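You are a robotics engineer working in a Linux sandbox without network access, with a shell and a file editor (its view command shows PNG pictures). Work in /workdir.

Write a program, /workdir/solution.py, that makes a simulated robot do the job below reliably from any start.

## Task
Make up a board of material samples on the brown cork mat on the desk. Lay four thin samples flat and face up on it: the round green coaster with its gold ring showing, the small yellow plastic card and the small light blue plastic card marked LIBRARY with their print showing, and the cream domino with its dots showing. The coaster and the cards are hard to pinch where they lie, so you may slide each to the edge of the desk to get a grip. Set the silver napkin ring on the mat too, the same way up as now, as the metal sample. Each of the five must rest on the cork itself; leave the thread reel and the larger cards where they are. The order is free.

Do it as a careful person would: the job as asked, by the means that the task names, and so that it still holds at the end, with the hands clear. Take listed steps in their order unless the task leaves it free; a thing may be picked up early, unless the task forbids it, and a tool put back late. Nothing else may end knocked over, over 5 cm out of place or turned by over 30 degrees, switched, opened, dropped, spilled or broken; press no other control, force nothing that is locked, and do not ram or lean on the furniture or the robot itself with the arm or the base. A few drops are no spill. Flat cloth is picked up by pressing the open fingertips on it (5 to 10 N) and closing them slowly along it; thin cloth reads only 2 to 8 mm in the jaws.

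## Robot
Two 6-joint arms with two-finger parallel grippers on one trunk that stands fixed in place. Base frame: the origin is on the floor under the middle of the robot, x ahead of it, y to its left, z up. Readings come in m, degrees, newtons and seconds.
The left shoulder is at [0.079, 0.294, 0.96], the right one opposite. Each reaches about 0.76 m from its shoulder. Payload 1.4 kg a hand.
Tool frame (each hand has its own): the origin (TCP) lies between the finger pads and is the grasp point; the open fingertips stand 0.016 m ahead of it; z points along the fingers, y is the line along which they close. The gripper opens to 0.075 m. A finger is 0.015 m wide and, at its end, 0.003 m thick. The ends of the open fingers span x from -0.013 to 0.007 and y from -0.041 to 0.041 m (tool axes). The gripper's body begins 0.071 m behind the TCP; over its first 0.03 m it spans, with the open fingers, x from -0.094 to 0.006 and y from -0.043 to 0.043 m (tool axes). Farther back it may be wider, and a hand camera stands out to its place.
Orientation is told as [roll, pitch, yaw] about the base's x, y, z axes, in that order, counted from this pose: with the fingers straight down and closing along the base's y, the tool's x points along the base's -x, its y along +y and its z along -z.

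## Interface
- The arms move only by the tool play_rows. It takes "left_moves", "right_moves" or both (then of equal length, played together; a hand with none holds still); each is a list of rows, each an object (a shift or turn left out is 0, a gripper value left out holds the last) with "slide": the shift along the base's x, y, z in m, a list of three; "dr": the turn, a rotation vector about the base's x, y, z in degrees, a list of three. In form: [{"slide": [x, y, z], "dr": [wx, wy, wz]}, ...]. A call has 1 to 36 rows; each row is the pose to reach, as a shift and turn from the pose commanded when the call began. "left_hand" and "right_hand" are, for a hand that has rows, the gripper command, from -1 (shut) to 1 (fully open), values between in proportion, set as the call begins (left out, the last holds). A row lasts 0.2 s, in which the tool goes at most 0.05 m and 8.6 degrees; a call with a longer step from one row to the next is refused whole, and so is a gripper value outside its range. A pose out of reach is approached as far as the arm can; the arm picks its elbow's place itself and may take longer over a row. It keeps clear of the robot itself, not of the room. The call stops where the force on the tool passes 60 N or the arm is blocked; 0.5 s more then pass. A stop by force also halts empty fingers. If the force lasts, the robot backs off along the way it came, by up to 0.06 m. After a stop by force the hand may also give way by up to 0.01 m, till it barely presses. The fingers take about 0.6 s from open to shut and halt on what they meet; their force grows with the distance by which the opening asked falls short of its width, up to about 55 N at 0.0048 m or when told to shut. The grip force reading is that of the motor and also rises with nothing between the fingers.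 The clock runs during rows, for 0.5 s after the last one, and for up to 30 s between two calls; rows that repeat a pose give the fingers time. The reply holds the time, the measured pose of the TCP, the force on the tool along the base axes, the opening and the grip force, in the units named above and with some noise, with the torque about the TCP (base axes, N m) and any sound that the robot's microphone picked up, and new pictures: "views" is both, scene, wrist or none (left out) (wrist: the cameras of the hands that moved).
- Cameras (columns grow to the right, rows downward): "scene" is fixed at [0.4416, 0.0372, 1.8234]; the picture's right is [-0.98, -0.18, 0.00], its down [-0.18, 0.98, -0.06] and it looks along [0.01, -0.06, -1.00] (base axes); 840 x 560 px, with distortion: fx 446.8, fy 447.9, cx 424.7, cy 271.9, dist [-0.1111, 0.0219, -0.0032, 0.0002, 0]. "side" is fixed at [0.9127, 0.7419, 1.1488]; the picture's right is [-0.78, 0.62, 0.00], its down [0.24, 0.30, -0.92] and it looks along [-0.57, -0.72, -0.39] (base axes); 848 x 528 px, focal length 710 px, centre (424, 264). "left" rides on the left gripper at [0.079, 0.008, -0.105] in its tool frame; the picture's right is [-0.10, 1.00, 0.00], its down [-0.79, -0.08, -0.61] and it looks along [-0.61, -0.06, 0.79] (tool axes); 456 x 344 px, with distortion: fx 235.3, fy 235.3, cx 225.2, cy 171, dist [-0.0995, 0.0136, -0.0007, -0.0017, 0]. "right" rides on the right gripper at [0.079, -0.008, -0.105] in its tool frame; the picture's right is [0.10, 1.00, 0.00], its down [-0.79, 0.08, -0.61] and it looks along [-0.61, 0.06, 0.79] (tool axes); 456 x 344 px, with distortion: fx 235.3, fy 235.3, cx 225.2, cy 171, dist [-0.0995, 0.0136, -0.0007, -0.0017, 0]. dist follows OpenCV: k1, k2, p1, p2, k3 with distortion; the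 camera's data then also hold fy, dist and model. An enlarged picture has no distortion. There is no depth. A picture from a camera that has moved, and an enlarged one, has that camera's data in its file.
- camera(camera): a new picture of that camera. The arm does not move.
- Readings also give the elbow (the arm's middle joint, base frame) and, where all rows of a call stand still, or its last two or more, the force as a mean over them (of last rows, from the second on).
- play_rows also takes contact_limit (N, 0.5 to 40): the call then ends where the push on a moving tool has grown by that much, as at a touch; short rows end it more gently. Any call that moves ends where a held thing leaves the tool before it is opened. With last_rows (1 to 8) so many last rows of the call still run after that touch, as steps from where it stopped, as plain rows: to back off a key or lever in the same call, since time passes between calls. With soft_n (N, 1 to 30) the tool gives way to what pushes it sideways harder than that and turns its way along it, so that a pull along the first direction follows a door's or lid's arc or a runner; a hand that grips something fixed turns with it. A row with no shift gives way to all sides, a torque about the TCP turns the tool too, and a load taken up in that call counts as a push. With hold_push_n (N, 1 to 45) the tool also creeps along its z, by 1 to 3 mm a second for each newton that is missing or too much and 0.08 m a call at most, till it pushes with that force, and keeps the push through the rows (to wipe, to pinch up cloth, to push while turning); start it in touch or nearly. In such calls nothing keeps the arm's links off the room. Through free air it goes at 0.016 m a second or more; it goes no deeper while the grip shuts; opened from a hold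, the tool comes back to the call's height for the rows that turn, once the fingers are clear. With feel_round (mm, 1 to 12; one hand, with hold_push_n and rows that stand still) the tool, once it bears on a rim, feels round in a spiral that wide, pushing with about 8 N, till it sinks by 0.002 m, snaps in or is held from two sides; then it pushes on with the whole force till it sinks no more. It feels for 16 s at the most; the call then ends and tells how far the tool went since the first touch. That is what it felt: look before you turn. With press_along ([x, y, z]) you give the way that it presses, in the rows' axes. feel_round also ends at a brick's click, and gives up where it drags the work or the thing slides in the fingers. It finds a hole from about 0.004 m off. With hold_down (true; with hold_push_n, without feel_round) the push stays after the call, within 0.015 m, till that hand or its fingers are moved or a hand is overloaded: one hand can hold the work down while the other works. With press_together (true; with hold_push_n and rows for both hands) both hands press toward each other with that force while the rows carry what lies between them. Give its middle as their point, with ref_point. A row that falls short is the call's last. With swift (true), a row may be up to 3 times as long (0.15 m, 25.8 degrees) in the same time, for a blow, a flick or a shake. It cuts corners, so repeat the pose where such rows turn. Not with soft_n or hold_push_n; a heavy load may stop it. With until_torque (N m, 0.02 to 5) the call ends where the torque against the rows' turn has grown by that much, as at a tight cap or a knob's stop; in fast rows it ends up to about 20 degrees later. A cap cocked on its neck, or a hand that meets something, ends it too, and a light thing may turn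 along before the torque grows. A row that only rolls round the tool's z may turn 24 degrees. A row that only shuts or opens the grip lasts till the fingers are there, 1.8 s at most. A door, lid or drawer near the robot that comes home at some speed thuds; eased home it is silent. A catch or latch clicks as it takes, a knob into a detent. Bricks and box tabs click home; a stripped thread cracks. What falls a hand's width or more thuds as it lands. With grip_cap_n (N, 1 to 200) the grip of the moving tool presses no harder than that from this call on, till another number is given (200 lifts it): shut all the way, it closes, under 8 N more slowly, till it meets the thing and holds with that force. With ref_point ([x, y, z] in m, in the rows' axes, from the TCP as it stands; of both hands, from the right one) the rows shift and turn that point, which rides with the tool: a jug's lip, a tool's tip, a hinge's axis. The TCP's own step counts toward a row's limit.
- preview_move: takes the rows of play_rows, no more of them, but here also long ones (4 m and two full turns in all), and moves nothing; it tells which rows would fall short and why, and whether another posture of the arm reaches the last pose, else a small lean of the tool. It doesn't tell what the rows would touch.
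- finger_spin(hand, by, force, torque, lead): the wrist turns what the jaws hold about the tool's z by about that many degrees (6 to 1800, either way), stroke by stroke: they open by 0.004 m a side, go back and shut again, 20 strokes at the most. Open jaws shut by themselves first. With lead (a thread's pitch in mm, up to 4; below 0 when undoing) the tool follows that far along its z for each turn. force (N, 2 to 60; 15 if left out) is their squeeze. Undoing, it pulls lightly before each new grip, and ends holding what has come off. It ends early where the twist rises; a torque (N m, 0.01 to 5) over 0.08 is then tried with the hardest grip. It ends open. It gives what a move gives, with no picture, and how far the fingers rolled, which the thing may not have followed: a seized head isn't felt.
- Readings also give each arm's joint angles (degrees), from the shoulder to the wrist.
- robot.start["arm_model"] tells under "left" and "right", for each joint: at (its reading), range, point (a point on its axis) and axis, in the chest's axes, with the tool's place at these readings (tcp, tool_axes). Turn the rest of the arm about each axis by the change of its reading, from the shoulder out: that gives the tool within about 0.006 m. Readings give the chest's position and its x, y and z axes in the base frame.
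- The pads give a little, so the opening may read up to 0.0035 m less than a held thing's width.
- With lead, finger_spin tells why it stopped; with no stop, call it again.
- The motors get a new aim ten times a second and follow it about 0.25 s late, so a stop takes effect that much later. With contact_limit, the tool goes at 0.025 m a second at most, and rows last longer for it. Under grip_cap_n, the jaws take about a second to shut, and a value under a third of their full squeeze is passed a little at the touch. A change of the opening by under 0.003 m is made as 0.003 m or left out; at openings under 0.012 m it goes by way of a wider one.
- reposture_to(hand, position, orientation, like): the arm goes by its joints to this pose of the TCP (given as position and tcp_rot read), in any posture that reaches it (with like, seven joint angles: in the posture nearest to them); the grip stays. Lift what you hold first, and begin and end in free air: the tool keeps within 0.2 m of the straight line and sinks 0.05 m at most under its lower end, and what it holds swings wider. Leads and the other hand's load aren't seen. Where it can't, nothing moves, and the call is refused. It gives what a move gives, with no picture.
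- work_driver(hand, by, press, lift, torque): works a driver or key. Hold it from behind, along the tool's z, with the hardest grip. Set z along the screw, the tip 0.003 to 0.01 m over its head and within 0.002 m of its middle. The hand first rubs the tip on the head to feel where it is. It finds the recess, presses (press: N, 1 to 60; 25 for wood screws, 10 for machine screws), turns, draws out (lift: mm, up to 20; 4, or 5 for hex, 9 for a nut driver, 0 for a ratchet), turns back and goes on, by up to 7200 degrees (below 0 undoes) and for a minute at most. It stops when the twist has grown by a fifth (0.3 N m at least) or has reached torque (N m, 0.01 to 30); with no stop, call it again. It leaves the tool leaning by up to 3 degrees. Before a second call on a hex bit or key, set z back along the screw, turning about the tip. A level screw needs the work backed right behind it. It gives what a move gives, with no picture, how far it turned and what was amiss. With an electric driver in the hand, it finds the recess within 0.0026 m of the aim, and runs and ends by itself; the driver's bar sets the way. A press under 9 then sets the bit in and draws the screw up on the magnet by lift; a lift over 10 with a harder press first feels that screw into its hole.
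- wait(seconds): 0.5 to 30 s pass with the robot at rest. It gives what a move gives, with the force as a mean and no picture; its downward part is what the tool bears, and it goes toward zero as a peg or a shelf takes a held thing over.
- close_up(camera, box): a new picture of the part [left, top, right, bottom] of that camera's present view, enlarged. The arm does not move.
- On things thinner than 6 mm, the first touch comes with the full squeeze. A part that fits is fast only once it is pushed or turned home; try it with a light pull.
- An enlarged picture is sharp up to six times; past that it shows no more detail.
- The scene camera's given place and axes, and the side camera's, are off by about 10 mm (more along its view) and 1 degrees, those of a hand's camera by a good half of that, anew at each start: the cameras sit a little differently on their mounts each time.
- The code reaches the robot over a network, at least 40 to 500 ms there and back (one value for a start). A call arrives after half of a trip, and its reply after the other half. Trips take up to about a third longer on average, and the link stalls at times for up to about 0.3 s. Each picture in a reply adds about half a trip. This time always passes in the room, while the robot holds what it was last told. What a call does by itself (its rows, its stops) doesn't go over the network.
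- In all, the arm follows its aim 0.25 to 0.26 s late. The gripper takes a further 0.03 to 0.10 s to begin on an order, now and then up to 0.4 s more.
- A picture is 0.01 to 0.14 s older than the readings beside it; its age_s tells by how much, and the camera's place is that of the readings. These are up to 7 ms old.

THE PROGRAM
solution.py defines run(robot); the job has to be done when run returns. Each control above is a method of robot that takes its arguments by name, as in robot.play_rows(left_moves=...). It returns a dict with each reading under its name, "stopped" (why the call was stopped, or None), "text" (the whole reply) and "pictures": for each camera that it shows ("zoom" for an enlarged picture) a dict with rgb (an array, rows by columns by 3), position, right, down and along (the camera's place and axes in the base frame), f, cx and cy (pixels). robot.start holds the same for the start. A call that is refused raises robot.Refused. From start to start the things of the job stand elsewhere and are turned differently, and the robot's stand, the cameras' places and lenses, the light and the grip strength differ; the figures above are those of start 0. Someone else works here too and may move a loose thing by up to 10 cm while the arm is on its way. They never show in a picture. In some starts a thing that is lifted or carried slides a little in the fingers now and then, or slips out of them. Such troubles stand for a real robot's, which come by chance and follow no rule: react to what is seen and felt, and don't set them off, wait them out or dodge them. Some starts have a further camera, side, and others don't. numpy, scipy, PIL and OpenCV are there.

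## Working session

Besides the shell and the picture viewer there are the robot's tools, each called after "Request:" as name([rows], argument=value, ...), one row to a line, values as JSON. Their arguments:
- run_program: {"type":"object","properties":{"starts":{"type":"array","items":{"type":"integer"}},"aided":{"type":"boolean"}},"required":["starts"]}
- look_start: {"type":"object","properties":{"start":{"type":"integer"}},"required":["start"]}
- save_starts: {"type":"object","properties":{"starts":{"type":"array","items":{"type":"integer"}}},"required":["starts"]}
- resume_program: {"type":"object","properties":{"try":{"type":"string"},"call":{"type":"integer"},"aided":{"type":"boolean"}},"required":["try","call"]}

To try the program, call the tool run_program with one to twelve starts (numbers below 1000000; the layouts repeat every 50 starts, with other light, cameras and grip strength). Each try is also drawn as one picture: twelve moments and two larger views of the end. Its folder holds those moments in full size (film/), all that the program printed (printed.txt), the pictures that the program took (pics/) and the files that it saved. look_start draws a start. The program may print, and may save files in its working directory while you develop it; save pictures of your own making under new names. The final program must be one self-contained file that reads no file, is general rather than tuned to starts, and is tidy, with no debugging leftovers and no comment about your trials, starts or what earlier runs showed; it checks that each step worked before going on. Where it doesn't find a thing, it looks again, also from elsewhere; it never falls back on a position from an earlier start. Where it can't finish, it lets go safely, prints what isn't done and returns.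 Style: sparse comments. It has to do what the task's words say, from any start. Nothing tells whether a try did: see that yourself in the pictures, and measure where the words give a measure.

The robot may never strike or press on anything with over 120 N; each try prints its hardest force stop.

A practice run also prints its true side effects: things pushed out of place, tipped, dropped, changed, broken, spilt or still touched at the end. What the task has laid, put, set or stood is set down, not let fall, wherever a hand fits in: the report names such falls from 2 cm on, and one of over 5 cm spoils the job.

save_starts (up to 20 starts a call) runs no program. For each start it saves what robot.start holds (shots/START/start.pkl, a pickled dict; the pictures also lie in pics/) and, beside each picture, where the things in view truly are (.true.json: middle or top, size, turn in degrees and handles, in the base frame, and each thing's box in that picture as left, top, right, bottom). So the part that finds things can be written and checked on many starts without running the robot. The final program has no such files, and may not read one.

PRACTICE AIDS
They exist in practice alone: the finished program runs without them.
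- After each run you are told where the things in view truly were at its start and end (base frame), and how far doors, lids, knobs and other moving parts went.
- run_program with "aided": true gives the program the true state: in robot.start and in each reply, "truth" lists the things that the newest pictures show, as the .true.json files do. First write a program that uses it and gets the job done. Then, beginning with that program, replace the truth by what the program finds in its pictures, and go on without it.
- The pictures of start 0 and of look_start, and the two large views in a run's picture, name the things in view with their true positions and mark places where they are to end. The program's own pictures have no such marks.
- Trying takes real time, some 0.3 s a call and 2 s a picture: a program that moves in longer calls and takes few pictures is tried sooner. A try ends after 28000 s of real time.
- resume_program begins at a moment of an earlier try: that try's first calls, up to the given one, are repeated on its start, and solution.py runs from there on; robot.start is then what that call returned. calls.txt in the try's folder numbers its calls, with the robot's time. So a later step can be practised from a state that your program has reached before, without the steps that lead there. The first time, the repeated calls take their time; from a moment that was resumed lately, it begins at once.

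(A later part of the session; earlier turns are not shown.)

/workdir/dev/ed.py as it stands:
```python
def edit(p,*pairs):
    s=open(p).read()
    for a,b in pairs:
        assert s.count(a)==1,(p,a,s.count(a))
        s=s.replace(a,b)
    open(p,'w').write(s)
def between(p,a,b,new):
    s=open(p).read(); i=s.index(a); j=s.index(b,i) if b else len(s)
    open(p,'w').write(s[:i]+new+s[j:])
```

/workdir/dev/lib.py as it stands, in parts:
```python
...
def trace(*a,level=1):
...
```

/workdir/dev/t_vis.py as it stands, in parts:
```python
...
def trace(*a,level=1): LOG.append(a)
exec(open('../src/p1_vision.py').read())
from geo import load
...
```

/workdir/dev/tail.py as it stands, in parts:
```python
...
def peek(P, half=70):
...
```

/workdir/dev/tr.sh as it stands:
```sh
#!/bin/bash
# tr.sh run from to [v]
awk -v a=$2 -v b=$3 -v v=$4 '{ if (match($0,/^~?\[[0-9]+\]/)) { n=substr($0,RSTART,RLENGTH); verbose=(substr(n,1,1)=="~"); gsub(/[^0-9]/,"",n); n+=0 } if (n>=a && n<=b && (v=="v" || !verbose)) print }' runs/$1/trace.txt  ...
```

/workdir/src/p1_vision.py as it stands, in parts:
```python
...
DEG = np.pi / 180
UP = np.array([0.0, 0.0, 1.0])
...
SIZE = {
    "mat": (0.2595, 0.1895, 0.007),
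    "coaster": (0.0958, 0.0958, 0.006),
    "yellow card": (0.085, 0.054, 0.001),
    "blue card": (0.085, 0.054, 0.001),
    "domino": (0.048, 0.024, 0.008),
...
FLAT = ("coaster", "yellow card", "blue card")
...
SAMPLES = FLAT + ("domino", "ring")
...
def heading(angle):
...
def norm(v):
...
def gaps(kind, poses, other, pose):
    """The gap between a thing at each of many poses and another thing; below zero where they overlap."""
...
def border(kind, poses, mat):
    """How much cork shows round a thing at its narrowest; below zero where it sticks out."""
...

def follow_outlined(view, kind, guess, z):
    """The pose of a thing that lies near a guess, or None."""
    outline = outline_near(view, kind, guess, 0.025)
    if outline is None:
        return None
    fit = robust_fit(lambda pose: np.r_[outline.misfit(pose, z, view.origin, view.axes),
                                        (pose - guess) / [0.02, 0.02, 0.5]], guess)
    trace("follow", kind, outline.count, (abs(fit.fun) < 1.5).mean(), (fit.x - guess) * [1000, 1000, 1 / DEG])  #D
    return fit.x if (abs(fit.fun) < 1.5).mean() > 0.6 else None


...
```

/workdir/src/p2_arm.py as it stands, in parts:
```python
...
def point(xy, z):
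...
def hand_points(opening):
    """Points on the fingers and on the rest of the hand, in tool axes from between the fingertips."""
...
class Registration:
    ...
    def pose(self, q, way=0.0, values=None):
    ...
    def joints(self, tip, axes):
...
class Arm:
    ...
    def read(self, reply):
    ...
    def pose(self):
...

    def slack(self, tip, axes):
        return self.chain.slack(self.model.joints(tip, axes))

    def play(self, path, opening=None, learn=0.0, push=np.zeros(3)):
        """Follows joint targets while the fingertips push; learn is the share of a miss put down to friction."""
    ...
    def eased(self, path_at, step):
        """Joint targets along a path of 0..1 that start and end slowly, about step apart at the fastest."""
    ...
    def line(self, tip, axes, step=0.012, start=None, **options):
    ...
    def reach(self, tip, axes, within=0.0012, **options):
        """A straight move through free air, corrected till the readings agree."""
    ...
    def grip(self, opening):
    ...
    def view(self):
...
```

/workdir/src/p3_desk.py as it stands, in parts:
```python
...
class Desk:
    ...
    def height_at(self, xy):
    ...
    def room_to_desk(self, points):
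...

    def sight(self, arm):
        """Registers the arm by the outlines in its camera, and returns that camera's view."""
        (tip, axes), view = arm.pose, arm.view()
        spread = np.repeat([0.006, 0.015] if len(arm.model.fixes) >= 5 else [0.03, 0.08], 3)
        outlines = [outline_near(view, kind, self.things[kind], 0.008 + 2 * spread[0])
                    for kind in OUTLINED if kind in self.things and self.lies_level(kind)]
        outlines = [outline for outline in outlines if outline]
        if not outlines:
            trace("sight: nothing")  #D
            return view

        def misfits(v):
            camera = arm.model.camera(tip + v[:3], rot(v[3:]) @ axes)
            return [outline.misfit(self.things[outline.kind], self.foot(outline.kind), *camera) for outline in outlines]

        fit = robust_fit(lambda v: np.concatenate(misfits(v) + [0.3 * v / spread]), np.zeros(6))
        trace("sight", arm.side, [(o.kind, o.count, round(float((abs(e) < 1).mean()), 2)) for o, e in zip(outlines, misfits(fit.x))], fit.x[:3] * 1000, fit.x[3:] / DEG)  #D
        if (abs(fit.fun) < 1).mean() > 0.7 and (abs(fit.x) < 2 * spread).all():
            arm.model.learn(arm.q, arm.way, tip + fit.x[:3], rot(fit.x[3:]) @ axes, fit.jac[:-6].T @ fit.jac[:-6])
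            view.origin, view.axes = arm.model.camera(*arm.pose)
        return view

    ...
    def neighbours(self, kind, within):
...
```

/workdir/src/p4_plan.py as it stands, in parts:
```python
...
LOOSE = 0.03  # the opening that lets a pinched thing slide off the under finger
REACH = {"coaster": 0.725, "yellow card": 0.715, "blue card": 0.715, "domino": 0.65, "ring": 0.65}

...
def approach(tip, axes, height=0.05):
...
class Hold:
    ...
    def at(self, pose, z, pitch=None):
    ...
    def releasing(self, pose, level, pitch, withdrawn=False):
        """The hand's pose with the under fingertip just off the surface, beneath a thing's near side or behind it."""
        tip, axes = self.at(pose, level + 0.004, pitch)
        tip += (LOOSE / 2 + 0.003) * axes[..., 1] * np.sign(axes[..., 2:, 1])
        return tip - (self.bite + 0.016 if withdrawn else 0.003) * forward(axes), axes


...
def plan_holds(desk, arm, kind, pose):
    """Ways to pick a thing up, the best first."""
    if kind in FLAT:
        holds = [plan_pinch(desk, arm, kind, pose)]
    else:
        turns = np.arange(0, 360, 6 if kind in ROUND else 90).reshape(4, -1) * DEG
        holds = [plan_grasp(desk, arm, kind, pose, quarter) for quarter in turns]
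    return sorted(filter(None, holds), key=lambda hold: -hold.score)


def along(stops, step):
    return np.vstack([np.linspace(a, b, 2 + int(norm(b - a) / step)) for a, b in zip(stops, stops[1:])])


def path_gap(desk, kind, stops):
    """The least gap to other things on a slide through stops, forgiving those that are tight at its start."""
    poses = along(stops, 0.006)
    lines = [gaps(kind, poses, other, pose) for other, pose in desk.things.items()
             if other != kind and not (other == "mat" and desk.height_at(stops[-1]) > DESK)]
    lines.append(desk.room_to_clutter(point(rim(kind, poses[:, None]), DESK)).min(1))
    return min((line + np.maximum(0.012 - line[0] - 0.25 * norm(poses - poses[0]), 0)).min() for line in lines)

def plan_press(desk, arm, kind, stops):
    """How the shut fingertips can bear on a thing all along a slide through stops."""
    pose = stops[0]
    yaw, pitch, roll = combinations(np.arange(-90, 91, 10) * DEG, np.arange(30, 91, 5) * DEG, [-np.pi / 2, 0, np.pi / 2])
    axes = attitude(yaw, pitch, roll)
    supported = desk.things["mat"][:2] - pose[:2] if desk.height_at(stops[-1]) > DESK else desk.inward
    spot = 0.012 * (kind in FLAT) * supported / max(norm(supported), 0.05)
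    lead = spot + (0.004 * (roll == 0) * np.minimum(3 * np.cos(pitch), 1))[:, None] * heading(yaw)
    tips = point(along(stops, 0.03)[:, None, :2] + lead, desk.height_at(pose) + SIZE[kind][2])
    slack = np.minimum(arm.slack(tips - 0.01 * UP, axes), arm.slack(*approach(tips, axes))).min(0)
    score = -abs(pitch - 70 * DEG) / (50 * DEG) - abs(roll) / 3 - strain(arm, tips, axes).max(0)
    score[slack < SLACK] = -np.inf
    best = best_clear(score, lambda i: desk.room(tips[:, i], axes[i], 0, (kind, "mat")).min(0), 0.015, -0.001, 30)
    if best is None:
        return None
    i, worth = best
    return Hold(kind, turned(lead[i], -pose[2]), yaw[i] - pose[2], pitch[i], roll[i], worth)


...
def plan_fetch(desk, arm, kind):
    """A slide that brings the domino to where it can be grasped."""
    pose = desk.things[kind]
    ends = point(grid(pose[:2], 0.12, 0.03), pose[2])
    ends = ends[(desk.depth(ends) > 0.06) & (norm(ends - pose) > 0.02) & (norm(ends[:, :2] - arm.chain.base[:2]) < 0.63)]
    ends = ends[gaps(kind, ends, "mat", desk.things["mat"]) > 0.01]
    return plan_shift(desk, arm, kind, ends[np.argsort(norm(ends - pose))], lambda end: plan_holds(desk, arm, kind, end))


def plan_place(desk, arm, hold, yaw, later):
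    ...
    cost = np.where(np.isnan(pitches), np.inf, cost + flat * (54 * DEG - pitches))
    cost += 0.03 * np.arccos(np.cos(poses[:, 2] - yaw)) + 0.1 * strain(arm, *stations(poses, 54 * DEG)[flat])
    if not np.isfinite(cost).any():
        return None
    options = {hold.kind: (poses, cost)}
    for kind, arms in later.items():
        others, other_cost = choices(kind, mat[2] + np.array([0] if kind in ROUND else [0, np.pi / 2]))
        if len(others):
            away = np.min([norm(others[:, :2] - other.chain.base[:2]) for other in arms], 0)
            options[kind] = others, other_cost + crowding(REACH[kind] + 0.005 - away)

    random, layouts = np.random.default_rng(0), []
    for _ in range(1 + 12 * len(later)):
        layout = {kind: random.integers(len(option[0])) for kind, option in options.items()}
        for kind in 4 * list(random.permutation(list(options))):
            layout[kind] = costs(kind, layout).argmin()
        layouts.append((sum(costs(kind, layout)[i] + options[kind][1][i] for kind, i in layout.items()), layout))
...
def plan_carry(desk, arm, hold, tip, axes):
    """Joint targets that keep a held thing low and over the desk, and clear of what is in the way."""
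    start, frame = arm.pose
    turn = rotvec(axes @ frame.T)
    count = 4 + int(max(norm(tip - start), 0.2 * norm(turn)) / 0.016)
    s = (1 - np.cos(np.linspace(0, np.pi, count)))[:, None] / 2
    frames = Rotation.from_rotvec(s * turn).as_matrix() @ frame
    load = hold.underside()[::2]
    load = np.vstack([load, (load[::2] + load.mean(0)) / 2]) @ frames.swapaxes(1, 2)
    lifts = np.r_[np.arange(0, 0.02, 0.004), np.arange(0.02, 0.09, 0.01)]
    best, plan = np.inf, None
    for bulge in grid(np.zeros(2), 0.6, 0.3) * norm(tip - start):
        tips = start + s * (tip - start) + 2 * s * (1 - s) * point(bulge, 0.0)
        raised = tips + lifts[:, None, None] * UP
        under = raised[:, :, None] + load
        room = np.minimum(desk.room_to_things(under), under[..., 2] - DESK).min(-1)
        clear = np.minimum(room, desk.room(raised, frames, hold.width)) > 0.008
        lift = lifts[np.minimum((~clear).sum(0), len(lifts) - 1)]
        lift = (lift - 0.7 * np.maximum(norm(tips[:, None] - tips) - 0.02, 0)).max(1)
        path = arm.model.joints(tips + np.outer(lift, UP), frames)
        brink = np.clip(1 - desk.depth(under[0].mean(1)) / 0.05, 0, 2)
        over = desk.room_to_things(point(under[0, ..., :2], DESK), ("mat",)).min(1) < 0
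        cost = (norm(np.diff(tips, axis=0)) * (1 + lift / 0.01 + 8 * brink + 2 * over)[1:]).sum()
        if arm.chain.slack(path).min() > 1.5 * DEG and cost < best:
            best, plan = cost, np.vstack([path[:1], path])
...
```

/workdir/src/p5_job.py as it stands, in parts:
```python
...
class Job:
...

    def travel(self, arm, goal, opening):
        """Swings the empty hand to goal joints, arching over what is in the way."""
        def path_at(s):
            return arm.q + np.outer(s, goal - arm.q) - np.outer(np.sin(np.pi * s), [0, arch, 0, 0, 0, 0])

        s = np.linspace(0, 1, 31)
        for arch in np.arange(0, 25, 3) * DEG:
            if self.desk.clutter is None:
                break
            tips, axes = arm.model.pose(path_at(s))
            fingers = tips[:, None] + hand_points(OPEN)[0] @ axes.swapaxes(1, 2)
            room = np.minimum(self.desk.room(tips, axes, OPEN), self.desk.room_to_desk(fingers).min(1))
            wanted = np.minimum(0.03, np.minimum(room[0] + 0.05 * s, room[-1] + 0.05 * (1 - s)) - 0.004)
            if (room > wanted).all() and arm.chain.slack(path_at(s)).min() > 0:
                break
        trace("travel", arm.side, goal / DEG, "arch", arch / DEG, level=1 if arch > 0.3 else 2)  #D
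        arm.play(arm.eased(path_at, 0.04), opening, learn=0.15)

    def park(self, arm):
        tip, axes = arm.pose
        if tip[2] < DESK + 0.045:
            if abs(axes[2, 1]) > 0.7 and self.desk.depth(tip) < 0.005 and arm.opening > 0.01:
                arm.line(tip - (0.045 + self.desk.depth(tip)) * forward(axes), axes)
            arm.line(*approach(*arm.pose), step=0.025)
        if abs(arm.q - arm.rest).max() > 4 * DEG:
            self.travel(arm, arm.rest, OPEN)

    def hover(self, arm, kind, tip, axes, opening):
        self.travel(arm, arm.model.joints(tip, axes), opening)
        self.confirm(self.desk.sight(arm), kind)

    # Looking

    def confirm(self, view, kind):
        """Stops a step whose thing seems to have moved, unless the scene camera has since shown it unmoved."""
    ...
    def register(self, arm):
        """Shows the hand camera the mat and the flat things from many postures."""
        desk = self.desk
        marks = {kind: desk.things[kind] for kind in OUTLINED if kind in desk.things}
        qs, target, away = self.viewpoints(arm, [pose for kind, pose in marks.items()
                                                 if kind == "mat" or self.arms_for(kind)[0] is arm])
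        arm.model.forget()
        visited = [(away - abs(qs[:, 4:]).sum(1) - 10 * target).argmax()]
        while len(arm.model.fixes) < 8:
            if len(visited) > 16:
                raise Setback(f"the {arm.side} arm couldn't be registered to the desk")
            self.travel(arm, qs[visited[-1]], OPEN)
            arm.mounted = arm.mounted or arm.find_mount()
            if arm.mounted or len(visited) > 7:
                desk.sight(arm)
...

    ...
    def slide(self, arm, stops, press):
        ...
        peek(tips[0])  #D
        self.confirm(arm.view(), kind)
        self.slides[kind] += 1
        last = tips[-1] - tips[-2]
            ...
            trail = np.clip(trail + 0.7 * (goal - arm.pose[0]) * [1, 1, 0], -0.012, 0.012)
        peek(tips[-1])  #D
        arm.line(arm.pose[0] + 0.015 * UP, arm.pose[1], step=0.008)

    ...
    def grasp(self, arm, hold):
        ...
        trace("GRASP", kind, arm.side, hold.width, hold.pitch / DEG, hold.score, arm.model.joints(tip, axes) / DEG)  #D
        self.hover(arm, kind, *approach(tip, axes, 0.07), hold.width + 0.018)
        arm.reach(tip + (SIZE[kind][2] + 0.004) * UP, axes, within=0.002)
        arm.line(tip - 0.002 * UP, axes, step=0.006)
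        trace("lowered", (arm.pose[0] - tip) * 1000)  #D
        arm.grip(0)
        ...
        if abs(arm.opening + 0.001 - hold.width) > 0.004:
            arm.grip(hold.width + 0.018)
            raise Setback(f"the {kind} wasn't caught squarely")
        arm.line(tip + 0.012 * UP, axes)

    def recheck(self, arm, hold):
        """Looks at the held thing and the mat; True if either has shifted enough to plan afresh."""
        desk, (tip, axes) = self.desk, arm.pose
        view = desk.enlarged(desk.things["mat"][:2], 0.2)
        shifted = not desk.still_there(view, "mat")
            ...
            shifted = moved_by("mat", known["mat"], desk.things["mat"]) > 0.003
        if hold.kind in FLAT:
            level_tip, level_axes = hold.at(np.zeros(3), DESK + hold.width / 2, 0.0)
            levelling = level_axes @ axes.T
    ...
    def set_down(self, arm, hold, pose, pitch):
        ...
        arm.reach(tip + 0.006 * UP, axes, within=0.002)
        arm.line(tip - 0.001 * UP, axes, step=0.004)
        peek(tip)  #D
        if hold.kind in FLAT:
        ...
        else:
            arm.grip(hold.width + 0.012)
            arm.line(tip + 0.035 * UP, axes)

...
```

```bash
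cd /workdir; dev/tr.sh 008_start0 70 400 | grep -v -e survey -e sight -e reached -e 'there?' | cut -c1-170
```

```text
[71] registered [-24.87 -3.99 -4.28] [ 0.14 -0.99 0.5 -0.63 0.06 -3.35 -0.17 -3.68 0.06 0.03 0.33 0.1 0.03 -0.01 -0. 0.07 0.04 0.48 0.37 -0.37] 37.0
[71] SLIDE coaster right [ 0.5468 -0.1338 0.4646 -0.1394] [20. 65. 0.] -0.1409
[73] follow coaster 80 1.0 [0.573 0.4189 0. ]
[78] TRUE coaster (0.555, -0.131, 0.739) 90.0 0
[78] pressed [-0.81 -1.12 1.56]
[80] follow coaster 75 1.0 [0.4095 0.7204 0. ]
[81] TRUE coaster (0.514, -0.134, 0.739) 90.0 0
[81] slid [ 4.44 -0.82 0.98] [0. 0. 0.]
[82] TRUE coaster (0.488, -0.135, 0.739) 90.0 0
[82] slid [ 1.38 -0.36 0.75] [-3.1 0.57 0. ]
[83] TRUE coaster (0.476, -0.134, 0.739) 90.0 0
[83] slid [-1.94 0.52 0.74] [-4.07 0.82 0. ]
[84] TRUE coaster (0.476, -0.135, 0.739) 90.0 0
[84] slid [ 1.35 -0.29 0.91] [-2.71 0.46 0. ]
[94] PINCH coaster right depth 0.0213 bite 0.0213 10.0 0.6488 [ 47.15 -19.97 101.53 -51.68 -65.11 -61.94]
[96] follow coaster 46 0.9796 [-0.6872 -0.113 0. ]
[102] TRUE coaster (0.471, -0.14, 0.747) 88.0 10
[103] pinched 0.0052 54.7 [-3.32 -4.14 -1.15]
[104] TRUE coaster (0.492, -0.136, 0.753) 89.0 10
[105] TRUE coaster (0.577, 0.065, 0.777) 130.0 30
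[106] follow mat 98 1.0 [-0.0798 -0.1495 -0.0181]
[106] follow coaster 24 0.7778 [-2.12 2.46 0. ]
[106] SET coaster [0.56 0.06 2.31] 54.0 [ 43.62 -29.76 75.36 -10.23 -17.98 -74.54]
[107] TRUE coaster (0.578, 0.067, 0.773) 129.0 30
[108] TRUE coaster (0.58, 0.068, 0.769) 129.0 30
[110] TRUE coaster (0.58, 0.069, 0.757) 131.0 14
[110] lowered [ 0.95 -0.76 2.89]
[112] TRUE coaster (0.58, 0.068, 0.746) 132.0 0
[121] SLIDE yellow card right [ 0.5187 -0.3583 0.4799 -0.3911] [ 0. 70. 0.] -0.0301
[123] follow yellow card 80 1.0 [ 0.3894 -0.2838 -0.0258]
[129] pressed [ 0.11 -0.62 1.46]
[131] follow yellow card 70 0.9452 [-0.1368 -0.6684 -0.0038]
[132] TRUE expired card (0.521, -0.36, 0.736) 12.0 0
[132] slid [6.61 4.1 1.61] [0. 0. 0.]
[133] TRUE expired card (0.501, -0.376, 0.736) 12.0 0
[133] slid [0.44 0.57 1.58] [-4.63 -2.87 0. ]
[134] TRUE expired card (0.496, -0.382, 0.736) 12.0 0
[134] slid [ 0.38 -1.14 1.65] [-4.94 -3.27 0. ]
[135] TRUE expired card (0.493, -0.384, 0.736) 12.0 0
[135] slid [-0.5 -0.79 1.34] [-5.21 -2.47 0. ]
[137] TRUE expired card (0.492, -0.384, 0.736) 12.0 0
[145] SLIDE yellow card right [ 0.4849 -0.3867 0.4805 -0.402 ] [-10. 70. 0.] -0.0142
[147] follow yellow card 78 1.0 [ 0.257 -0.1582 0.0199]
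[150] pressed [-0.16 -0.05 1.47]
[152] follow yellow card 69 0.9306 [-0.4118 -0.7769 -0.0646]
[153] slid [0.85 2.36 1.69] [0. 0. 0.]
[154] TRUE expired card (0.492, -0.386, 0.736) 12.0 0
[154] slid [2.34 7.28 1.47] [-0.6 -1.66 0. ]
[155] TRUE expired card (0.491, -0.394, 0.736) 11.0 0
[155] slid [1.84 2.68 1.73] [-2.23 -6.75 0. ]
[157] TRUE expired card (0.49, -0.396, 0.736) 11.0 0
[165] PINCH yellow card right depth 0.0184 bite 0.0222 10.0 0.6461 [-37.85 -17.88 107.75 -67.17 56.09 77.2 ]
[167] follow yellow card 66 1.0 [0.3647 0.0549 0.3124]
[175] TRUE expired card (0.489, -0.396, 0.745) 12.0 10
[176] pinched 0.0 51.9 [-0.7953 -0.3376 0.6558]
[177] TRUE expired card (0.509, -0.395, 0.754) 11.0 10
[178] TRUE expired card (0.51, 0.132, 0.785) 21.0 30
[179] TRUE expired card (0.508, 0.138, 0.785) 21.0 30
[180] follow mat 135 0.7899 [-0.0882 -0.1049 -0.0484]
[180] follow yellow card 50 0.9811 [-0.4762 -0.1342 0.4714]
[180] SET yellow card [0.4923 0.1338 0.3763] 54.0 [ 43.27 -33.67 86.35 -18.31 -11.58 101.5 ]
[181] TRUE expired card (0.508, 0.139, 0.775) 21.0 30
[182] TRUE expired card (0.508, 0.139, 0.774) 20.0 30
[183] TRUE expired card (0.507, 0.14, 0.766) 21.0 30
[185] TRUE expired card (0.51, 0.145, 0.753) 25.0 12
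[185] lowered [-0.2201 0.3589 0.1086]
[187] TRUE expired card (0.51, 0.144, 0.743) 26.0 0
[196] SLIDE blue card left [0.4519 0.3781 0.4276 0.4216] [10. 70. 0.] -0.0177
[198] follow blue card 79 1.0 [-0.2059 0.7953 0.109 ]
[201] pressed [1.44 0.74 1.07]
[203] follow blue card 73 0.9342 [-0.8283 0.7746 0.2827]
[204] TRUE expired card (0.461, 0.385, 0.736) 26.0 0
[204] slid [ 6.11 -6.52 1.2 ] [0. 0. 0.]
[205] TRUE expired card (0.448, 0.407, 0.736) 26.0 0
[205] slid [ 3.14 -2.2 1.23] [-4.28 4.56 0. ]
[206] TRUE expired card (0.442, 0.416, 0.736) 27.0 0
[206] slid [0.53 0.64 1.31] [-6.47 6.11 0. ]
[207] TRUE expired card (0.44, 0.419, 0.736) 27.0 0
[207] slid [-0.63 0.95 1.32] [-6.85 5.66 0. ]
[209] TRUE expired card (0.439, 0.419, 0.736) 27.0 0
[217] PINCH blue card left depth 0.0202 bite 0.0241 10.0 0.4741 [ 45.82 -21.75 110.53 -51.96 -68.83 -59.09]
[219] follow blue card 43 0.7609 [ 0.5596 0.442 -0.2302]
[224] TRUE expired card (0.436, 0.418, 0.744) 27.0 10
[225] pinched 0.0 54.7 [-3.96 -3.09 -0.52]
[226] TRUE expired card (0.458, 0.423, 0.752) 28.0 10
[227] TRUE expired card (0.486, 0.211, 0.775) 14.0 30
[228] follow mat 152 0.7935 [-0.054 -0.0878 -0.032 ]
[228] follow blue card 31 1.0 [1.27 2.98 0.29]
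[228] SET blue card [0.4718 0.21 0.178 ] 54.0 [ 7.81 -47.29 116.96 -23.01 -41.68 -57.96]
[229] TRUE expired card (0.485, 0.208, 0.772) 14.0 30
[230] TRUE expired card (0.487, 0.208, 0.766) 14.0 30
[232] TRUE expired card (0.488, 0.206, 0.753) 12.0 22
[232] lowered [-0.21 0.58 -1.13]
[234] TRUE expired card (0.487, 0.204, 0.743) 17.0 0
[243] SLIDE domino right [ 0.6974 -0.1106 0.6374 -0.1106] [ 30. 40. -90.] -1.58
[243] travel right [ 16.3 -29.26 60.07 13.6 10.56 -94.79] arch 24.0
[249] pressed [-0.4542 -0.3605 -0.8692]
[251] SETBACK the domino isn't where it was
[252] travel right [-49.42 -91.67 99.34 72.37 0.77 -4.35] arch 24.0
[260] SLIDE domino right [ 0.6974 -0.1106 0.6374 -0.1106] [ 30. 40. -90.] -1.58
[260] travel right [ 16.3 -29.26 60.07 13.6 10.56 -94.79] arch 24.0
[266] pressed [ 0.4746 -0.4489 -0.5515]
[269] TRUE domino (0.699, -0.11, 0.74) 115.0 0
[269] slid [-4.85 -0.72 -8.85] [0. 0. 0.]
[270] slid [ 0.81 -2.34 -8.8 ] [3.4 0.5 0. ]
[271] slid [ 1.23 -1.63 -8.54] [2.83 2.14 0. ]
[272] slid [-0.35 -1.53 -8.45] [1.97 3.28 0. ]
[282] SLIDE domino right [ 0.6905 -0.1111 0.6605 -0.1111] [ 20. 40. -90.] -1.53
[282] travel right [ 19.68 -29.78 61.32 12.1 0.38 -86.04] arch 24.0
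[288] TRUE domino (0.699, -0.109, 0.74) 115.0 0
[288] pressed [-0.52 0.32 -1.03]
[290] SETBACK the domino isn't where it was
[298] SLIDE domino right [ 0.6904 -0.1116 0.6604 -0.1116] [ 20. 40. -90.] -1.53
[298] travel right [ 19.64 -29.83 61.43 12.04 0.42 -86.07] arch 24.0
[304] pressed [-0.85 0.37 -1.14]
[307] TRUE domino (0.684, -0.111, 0.74) 115.0 0
[307] slid [ 1.07 -0.8 -1.83] [0. 0. 0.]
[308] TRUE domino (0.673, -0.111, 0.74) 115.0 0
[308] slid [-2.22 -0.43 -2.08] [-0.7464 0.5612 0. ]
[309] TRUE domino (0.671, -0.111, 0.74) 115.0 0
[309] slid [-0.02 -0.26 -2.1 ] [0.8044 0.8606 0. ]
[319] GRASP domino right 0.048 44.0 -1.45 [ 15.07 -16.85 37.45 27.39 7.03 -2.64]
[323] lowered [2.12 1.06 3.07]
[324] TRUE domino (0.672, -0.114, 0.74) 114.0 0
[325] grasped 0.0471 54.7 [3.65 0.03 3.15]
[326] TRUE domino (0.666, -0.115, 0.742) 114.0 1
[327] TRUE domino (0.488, 0.041, 0.752) 112.0 1
[328] follow mat 126 1.0 [-0.0536 -0.1562 -0.004 ]
[328] SET domino [ 0.48 0.04 -1.18] 44.0 [ 40.22 -37.29 77.49 8.89 -12.2 16.95]
[329] TRUE domino (0.49, 0.043, 0.752) 112.0 1
[330] TRUE domino (0.491, 0.044, 0.747) 112.0 1
[332] TRUE domino (0.491, 0.044, 0.747) 112.0 0
[341] GRASP ring left 0.045 62.0 -0.4585 [ 4.07 -31.59 57.21 38.64 0.45 1.96]
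[343] ring score 0.889
[345] lowered [ 1.3 -0.79 0.39]
[346] TRUE napkin ring (0.593, 0.343, 0.75) 139.0 0
[347] grasped 0.0437 55.4 [ 1.41 -0.69 0.49]
[348] TRUE napkin ring (0.588, 0.342, 0.755) 140.0 1
[349] TRUE napkin ring (0.571, 0.215, 0.761) 140.0 1
[350] follow mat 129 0.7424 [-0.1136 0.0073 -0.0485]
[350] SET ring [0.5679 0.2145 0. ] 62.0 [-10.79 -34.48 60.89 38. 7.26 -11.45]
[351] TRUE napkin ring (0.576, 0.215, 0.763) 140.0 0
[352] TRUE napkin ring (0.579, 0.215, 0.759) 140.0 0
[354] TRUE napkin ring (0.569, 0.222, 0.757) 110.0 0
[362] cpu 38.98
```

View /workdir/runs/008_start1/film.png

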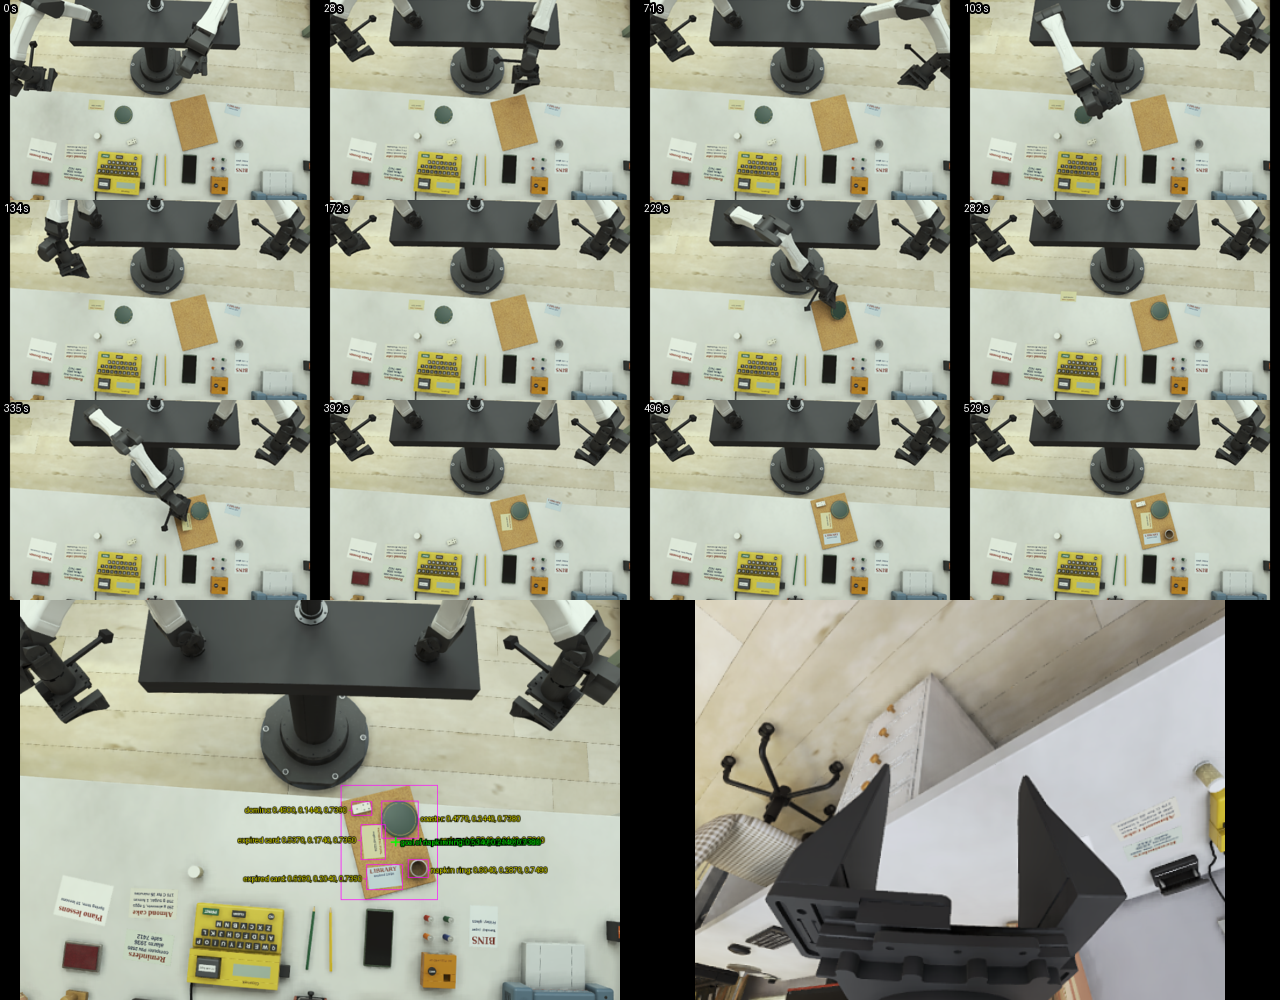

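```bash
cd /workdir && python3 dev/peeks.py 008_start0 245 360; dev/tr.sh 008_start1 70 400 | grep -v -e survey -e sight -e reached -e 'there?' -e slid -e pressed | cut -c1-150 | grep -B4 -A3 -e 'cork mat' -e SETBACK
```

```text
[95] TRUE coaster (0.43, -0.149, 0.738) 146.0 9
[96] pinched 0.0053 50.9 [ 0.39 -0.24 2.34]
[97] TRUE coaster (0.449, -0.151, 0.743) 146.0 10
[98] TRUE coaster (0.485, 0.234, 0.763) -120.0 30
[98] TRUE cork mat (0.542, 0.215, 0.731) 15.0 0
[99] follow mat 109 1.0 [-0.1326 0.3851 -0.0625]
[99] follow coaster 33 1.0 [ 0.22 -7.9 0. ]
[100] TRUE coaster (0.481, 0.24, 0.769) -119.0 31
--
[179] SLIDE blue card left [0.4677 0.4187 0.442 0.4346] [20. 70. 0.] -0.0165
[181] follow blue card 80 1.0 [0.1967 0.7819 0.0128]
[182] TRUE expired card (0.52, 0.398, 0.728) 75.0 0
[186] follow blue card 63 0.5909 [ 25.75 -36.61 89.81]
[186] SETBACK the blue card isn't where it was
[192] SLIDE blue card left [0.5138 0.3928 0.4417 0.4253] [20. 70. 0.] -0.0336
[194] follow blue card 80 1.0 [0.2208 0.5831 0.093 ]
[199] follow blue card 77 0.95 [-1.06 -0.36 0.01]
--
[224] SET blue card [0.63 0.2 1.78] 54.0 [ -7.56 -34.06 95.7 -31.18 6.91 -93.38]
[225] TRUE expired card (0.643, 0.202, 0.759) 99.0 31
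[226] TRUE expired card (0.643, 0.203, 0.753) 100.0 30
[228] TRUE coaster (0.485, 0.244, 0.738) -120.0 0
[228] TRUE cork mat (0.543, 0.214, 0.731) 15.0 0
[228] TRUE expired card (0.544, 0.174, 0.735) 7.0 0
[228] TRUE expired card (0.646, 0.201, 0.743) 99.0 16
[228] lowered [-0.74 -0.02 -1.13]
[230] TRUE coaster (0.477, 0.244, 0.738) -120.0 0
[230] TRUE cork mat (0.534, 0.214, 0.731) 15.0 0
[230] TRUE expired card (0.537, 0.174, 0.735) 6.0 0
[230] TRUE expired card (0.639, 0.202, 0.735) 97.0 0
[237] SLIDE blue card left [0.6349 0.1969 0.6209 0.1989] [-10. 60. 0.] -0.2963
```

View /workdir/view/a.png

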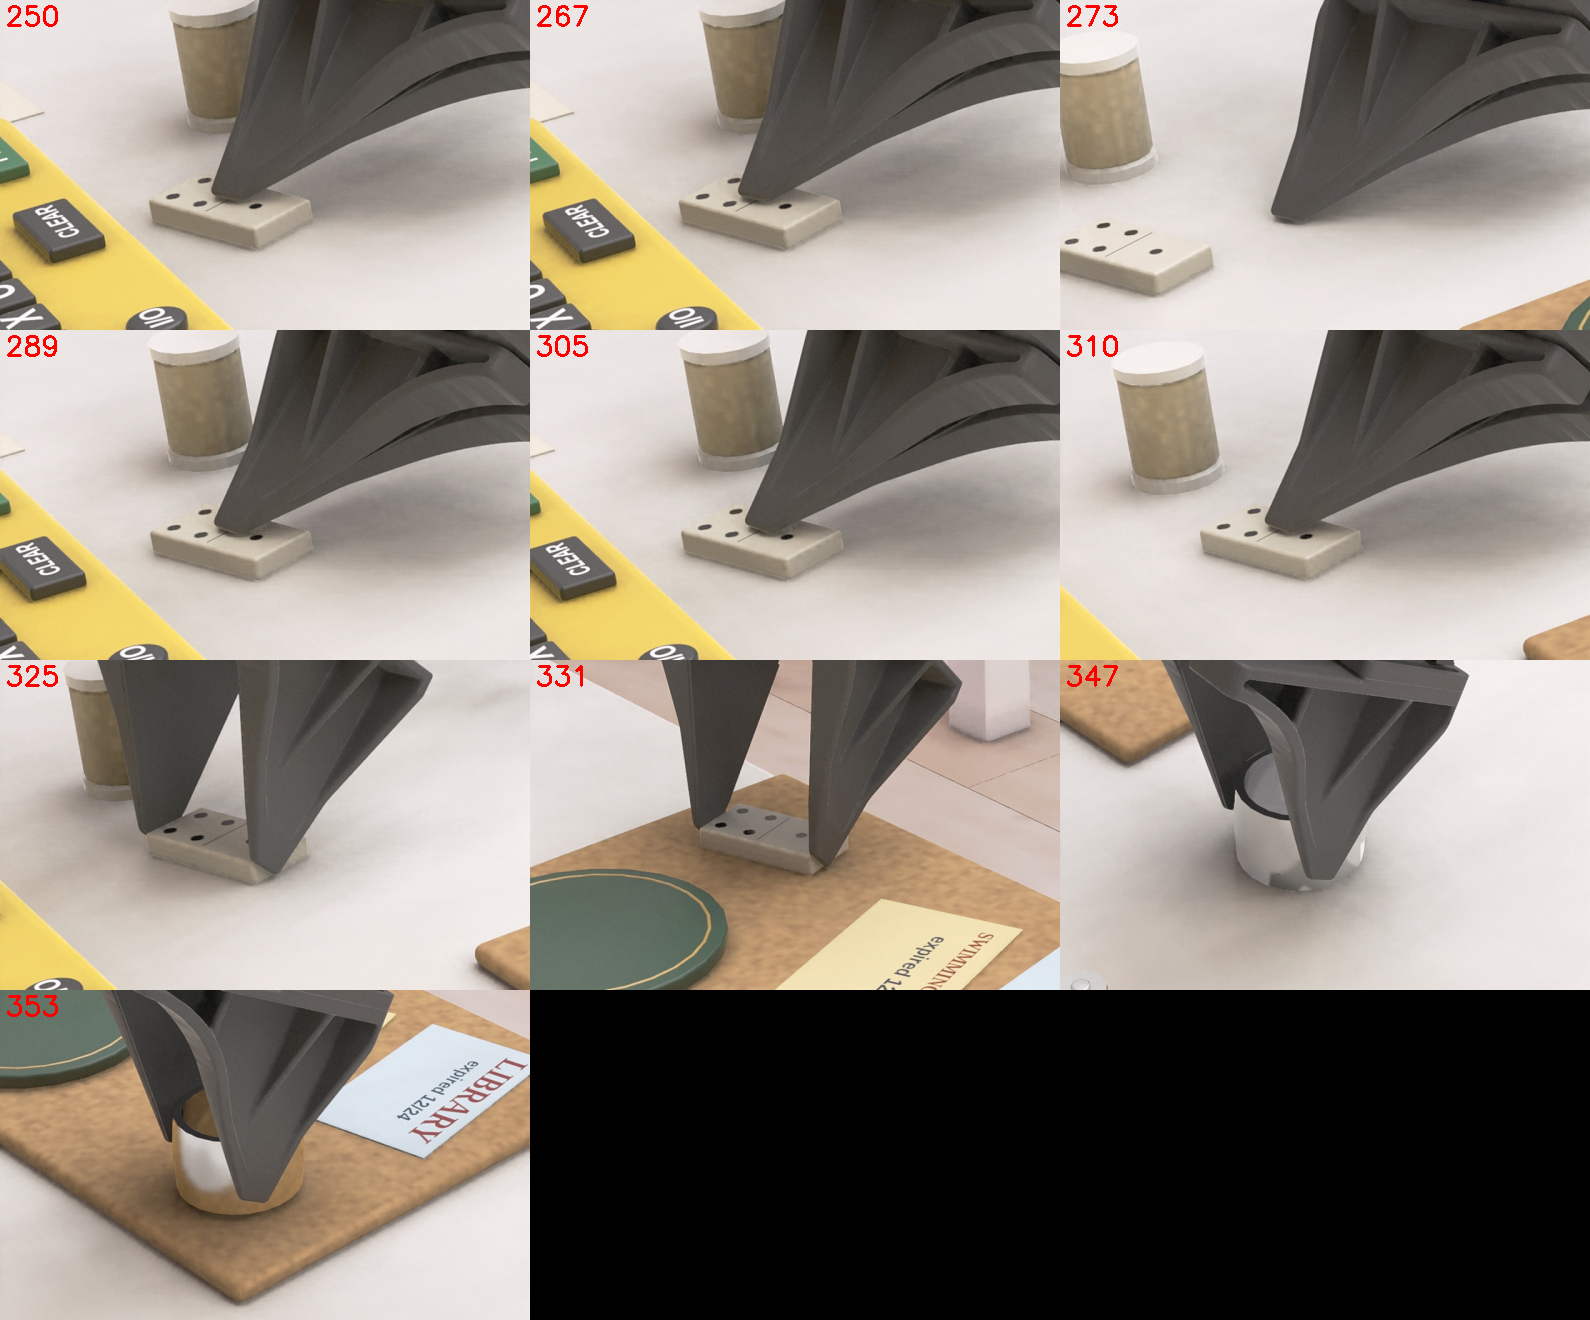

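```bash
cd /workdir && python3 - <<'E'
exec(open('dev/ed.py').read())
edit('src/p2_arm.py',
("""    def slack(self, tip, axes):
        return self.chain.slack(self.model""","""    def away(self, xy):
        return norm(xy[..., :2] - self.chain.base[:2] - self.model.values[:2])

    def slack(self, tip, axes):
        return self.chain.slack(self.model"""))
edit('src/p1_vision.py',
("def follow_outlined(view, kind, guess, z):","def follow_outlined(view, kind, guess, z, agreement=0.6):"),
("(abs(fit.fun) < 1.5).mean() > 0.6 else","(abs(fit.fun) < 1.5).mean() > agreement else"))
edit('src/p4_plan.py',
("(norm(ends[:, :2] - arm.chain.base[:2]) < 0.63)","(arm.away(ends) < 0.64)"),
("[norm(others[:, :2] - other.chain.base[:2]) for other in arms]","[other.away(others) for other in arms]"),
('REACH = {"coaster": 0.725, "yellow card": 0.715, "blue card": 0.715, "domino": 0.65, "ring": 0.65}','REACH = {"coaster": 0.72, "yellow card": 0.71, "blue card": 0.71, "domino": 0.655, "ring": 0.655}'),
("level + 0.004, pitch)","level + (0.009 if withdrawn else 0.007), pitch)"),
("""    lead = spot + (0.004 * (roll == 0) * np.minimum(3 * np.cos(pitch), 1))[:, None] * heading(yaw)
""","""    heel = np.where(roll == 0, 0.004 * np.minimum(3 * np.cos(pitch), 1), 0.018 * np.cos(pitch) ** 2)
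    lead = spot + heel[:, None] * heading(yaw)
"""),
("""    count = 4 + int(max(norm(tip - start), 0.2 * norm(turn)) / 0.016)
""","""    bend = abs(arm.model.joints(tip, axes) - arm.q)[3:5].max()
    count = 4 + int(max(norm(tip - start), 0.2 * norm(turn), 0.6 * bend) / 0.014)
"""),
("desk.room(raised, frames, hold.width)) > 0.008","desk.room(raised, frames, hold.width)) > 0.009"),
)
edit('src/p3_desk.py',
("""    def sight(self, arm):""","""    def spread(self, tip, axes, hold):
        \"\"\"The opening that leaves the fingers most room between a thing and its neighbours.\"\"\"
        sides = (0.015, 0.012, 0.009, 0.006)
        rooms = [min(side, self.room(tip, axes, hold.width + 2 * side, (hold.kind, "mat")) + 0.004) for side in sides]
        return hold.width + 2 * sides[np.argmax(rooms)]

    def sight(self, arm):"""))
p='src/p5_job.py'
between(p,"    def travel(","    def park(",'''    def travel(self, arm, goal, opening):
        """Swings the empty hand to goal joints, arching over what is in the way."""
        def path_at(arch, s):
            return arm.q + np.outer(s, goal - arm.q) - np.outer(np.sin(np.pi * s), [0, arch, 0, 0, 0, 0])

        def shortfall(arch):
            s = np.linspace(0, 1, 31)
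            tips, axes = arm.model.pose(path_at(arch, s))
            widest = max(opening, arm.opening)
            fingers = tips[:, None] + hand_points(widest)[0] @ axes.swapaxes(1, 2)
            room = np.minimum(self.desk.room(tips, axes, widest), self.desk.room_to_desk(fingers).min(1))
            wanted = np.minimum(0.035, np.minimum(room[0] + 0.1 * s, room[-1] + 0.1 * (1 - s)) - 0.004)
            return max((wanted - room).max(), -arm.chain.slack(path_at(arch, s)).min(), 0)

        arch = 0 if self.desk.clutter is None else min(np.arange(0, 25, 3) * DEG, key=shortfall)
        trace("travel", arm.side, goal / DEG, "arch", arch / DEG, self.desk.clutter is not None and shortfall(arch), level=1 if self.desk.clutter is not None and shortfall(arch) > 0.003 else 2)  #D
        arm.play(arm.eased(partial(path_at, arch), 0.04), opening, learn=0.15)

''')
between(p,"        self.confirm(arm.view(), kind)\n        self.slides","        peek(tips[-1])",'''        if kind in FLAT:
            self.confirm(arm.view(), kind)
        self.slides[kind] += 1
        last = stops[-1] - stops[-2]
        short = [stops[-1] - last * left / norm(last) for left in (0.035, 0.012, 0.004) if left < norm(last) - 0.002]
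        aim, trail = tips[0], np.zeros(2)
        for goal in [*stops[1:-1], *short, stops[-1], stops[-1]]:
            tip = press.at(goal, z)[0]
            start, aim = aim, tip + point(trail, 0.0)
            drag = 0.3 * norm(down) * (aim - start) / (norm(aim - start) + 1e-9)
            arm.line(aim, axes, step=0.008, start=(start, axes), push=down + drag)
            reckoned = goal + (arm.pose[0] - tip) * [1, 1, 0]
            seen = follow_outlined(arm.view(), kind, reckoned, desk.height_at(goal), 0.75) if kind in FLAT else None
            now = reckoned if seen is None or norm(seen[:2] - reckoned[:2]) > 0.012 else seen
            trace("slid", (arm.pose[0] - tip) * 1000, "now", (now - goal)[:2] * 1000, "trail", trail * 1000)  #D
            if (stops[-1] - now)[:2] @ last[:2] < 0.002 * norm(last) and norm(stops[-1] - goal) < 0.005:
                break
            trail = np.clip(trail + 0.7 * (goal - now)[:2], -0.016, 0.016)
''')
edit(p,
("""        self.hover(arm, kind, *approach(tip, axes, 0.07), hold.width + 0.018)
        arm.reach(tip + (SIZE[kind][2] + 0.004) * UP, axes, within=0.002)
        arm.line(tip - 0.002 * UP, axes, step=0.006)
""","""        opening = self.desk.spread(tip, axes, hold)
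        self.hover(arm, kind, *approach(tip, axes, 0.07), opening)
        arm.reach(tip + (SIZE[kind][2] + 0.004) * UP, axes, within=0.002)
        self.confirm(arm.view(), kind)
        arm.line(tip, axes, step=0.006, push=-1.2 * (kind == "domino") * UP)
"""),
("            arm.grip(hold.width + 0.018)\n","            arm.grip(opening)\n"),
("""        desk, (tip, axes) = self.desk, arm.pose
        view""","""        desk = self.desk
        view"""),
("""        if hold.kind in FLAT:
            level_tip,""","""        desk.sight(arm)
        if hold.kind in FLAT:
            tip, axes = arm.pose
            level_tip,"""),
("        arm.line(tip - 0.001 * UP, axes, step=0.004)\n","        arm.line(tip - 0.001 * UP, axes, step=0.004, push=-1.0 * (hold.kind not in FLAT) * UP)\n"),
("""            arm.grip(hold.width + 0.012)
""","""            arm.grip(hold.width - 0.0005)
            arm.line(*arm.pose, opening=self.desk.spread(tip, axes, hold))
"""),
)
E
cat > dev/sum.py <<'E'
import sys,re,glob,os
exec(open('/workdir/dev/lib.py').read())
for d in sorted(glob.glob(f'/workdir/runs/{sys.argv[1]}_start*'),key=lambda d:int(d.split('start')[-1])):
    L=[l for l in open(d+'/trace.txt') if not l.startswith('~')]
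    ev=[]
    for l in L:
        m=re.match(r'\[(\d+)\] (SLIDE|PINCH|GRASP) (\w)',l)
        if m: ev.append(m[2][0].lower()+m[3].upper())
        m=re.match(r'\[(\d+)\] (SETBACK|NO STEP|PUT DOWN|CRASH|search|travel|FLIP)(.*)',l)
        if m: ev.append(f'<{m[1]} {m[2] if m[2]!="SETBACK" else ""}{m[3][-60:] if m[2]!="travel" else m[3][-12:]}>')
        m=re.match(r'\[(\d+)\].*(heard.*)',l)
        if m: ev.append(f'<{m[1]} {m[2]}>')
    s=[l for l in L if ' survey ' in l][-1]
    T={k.strip():np.array([float(x),float(y),float(a)*DEG]) for k,x,y,a in re.findall(r' ([a-z ]+):([-\d.]+),([-\d.]+),([-\d]+)',s)}
    ks=[k for k in SAMPLES if k in T]
    b=min(border(k,T[k],T['mat']) for k in ks) if 'mat' in T else -9; g=min(gaps(k,T[k],o,T[o]) for k in ks for o in ks if o!=k)
    print(d.split('start')[-1],L[-1].strip(),f'n={len(ks)} border={b*1000:.0f} gap={g*1000:.0f}',' '.join(ev))
E
dev/build.sh dev "ROUNDS = 20"
```

```text
1629 solution.py
```

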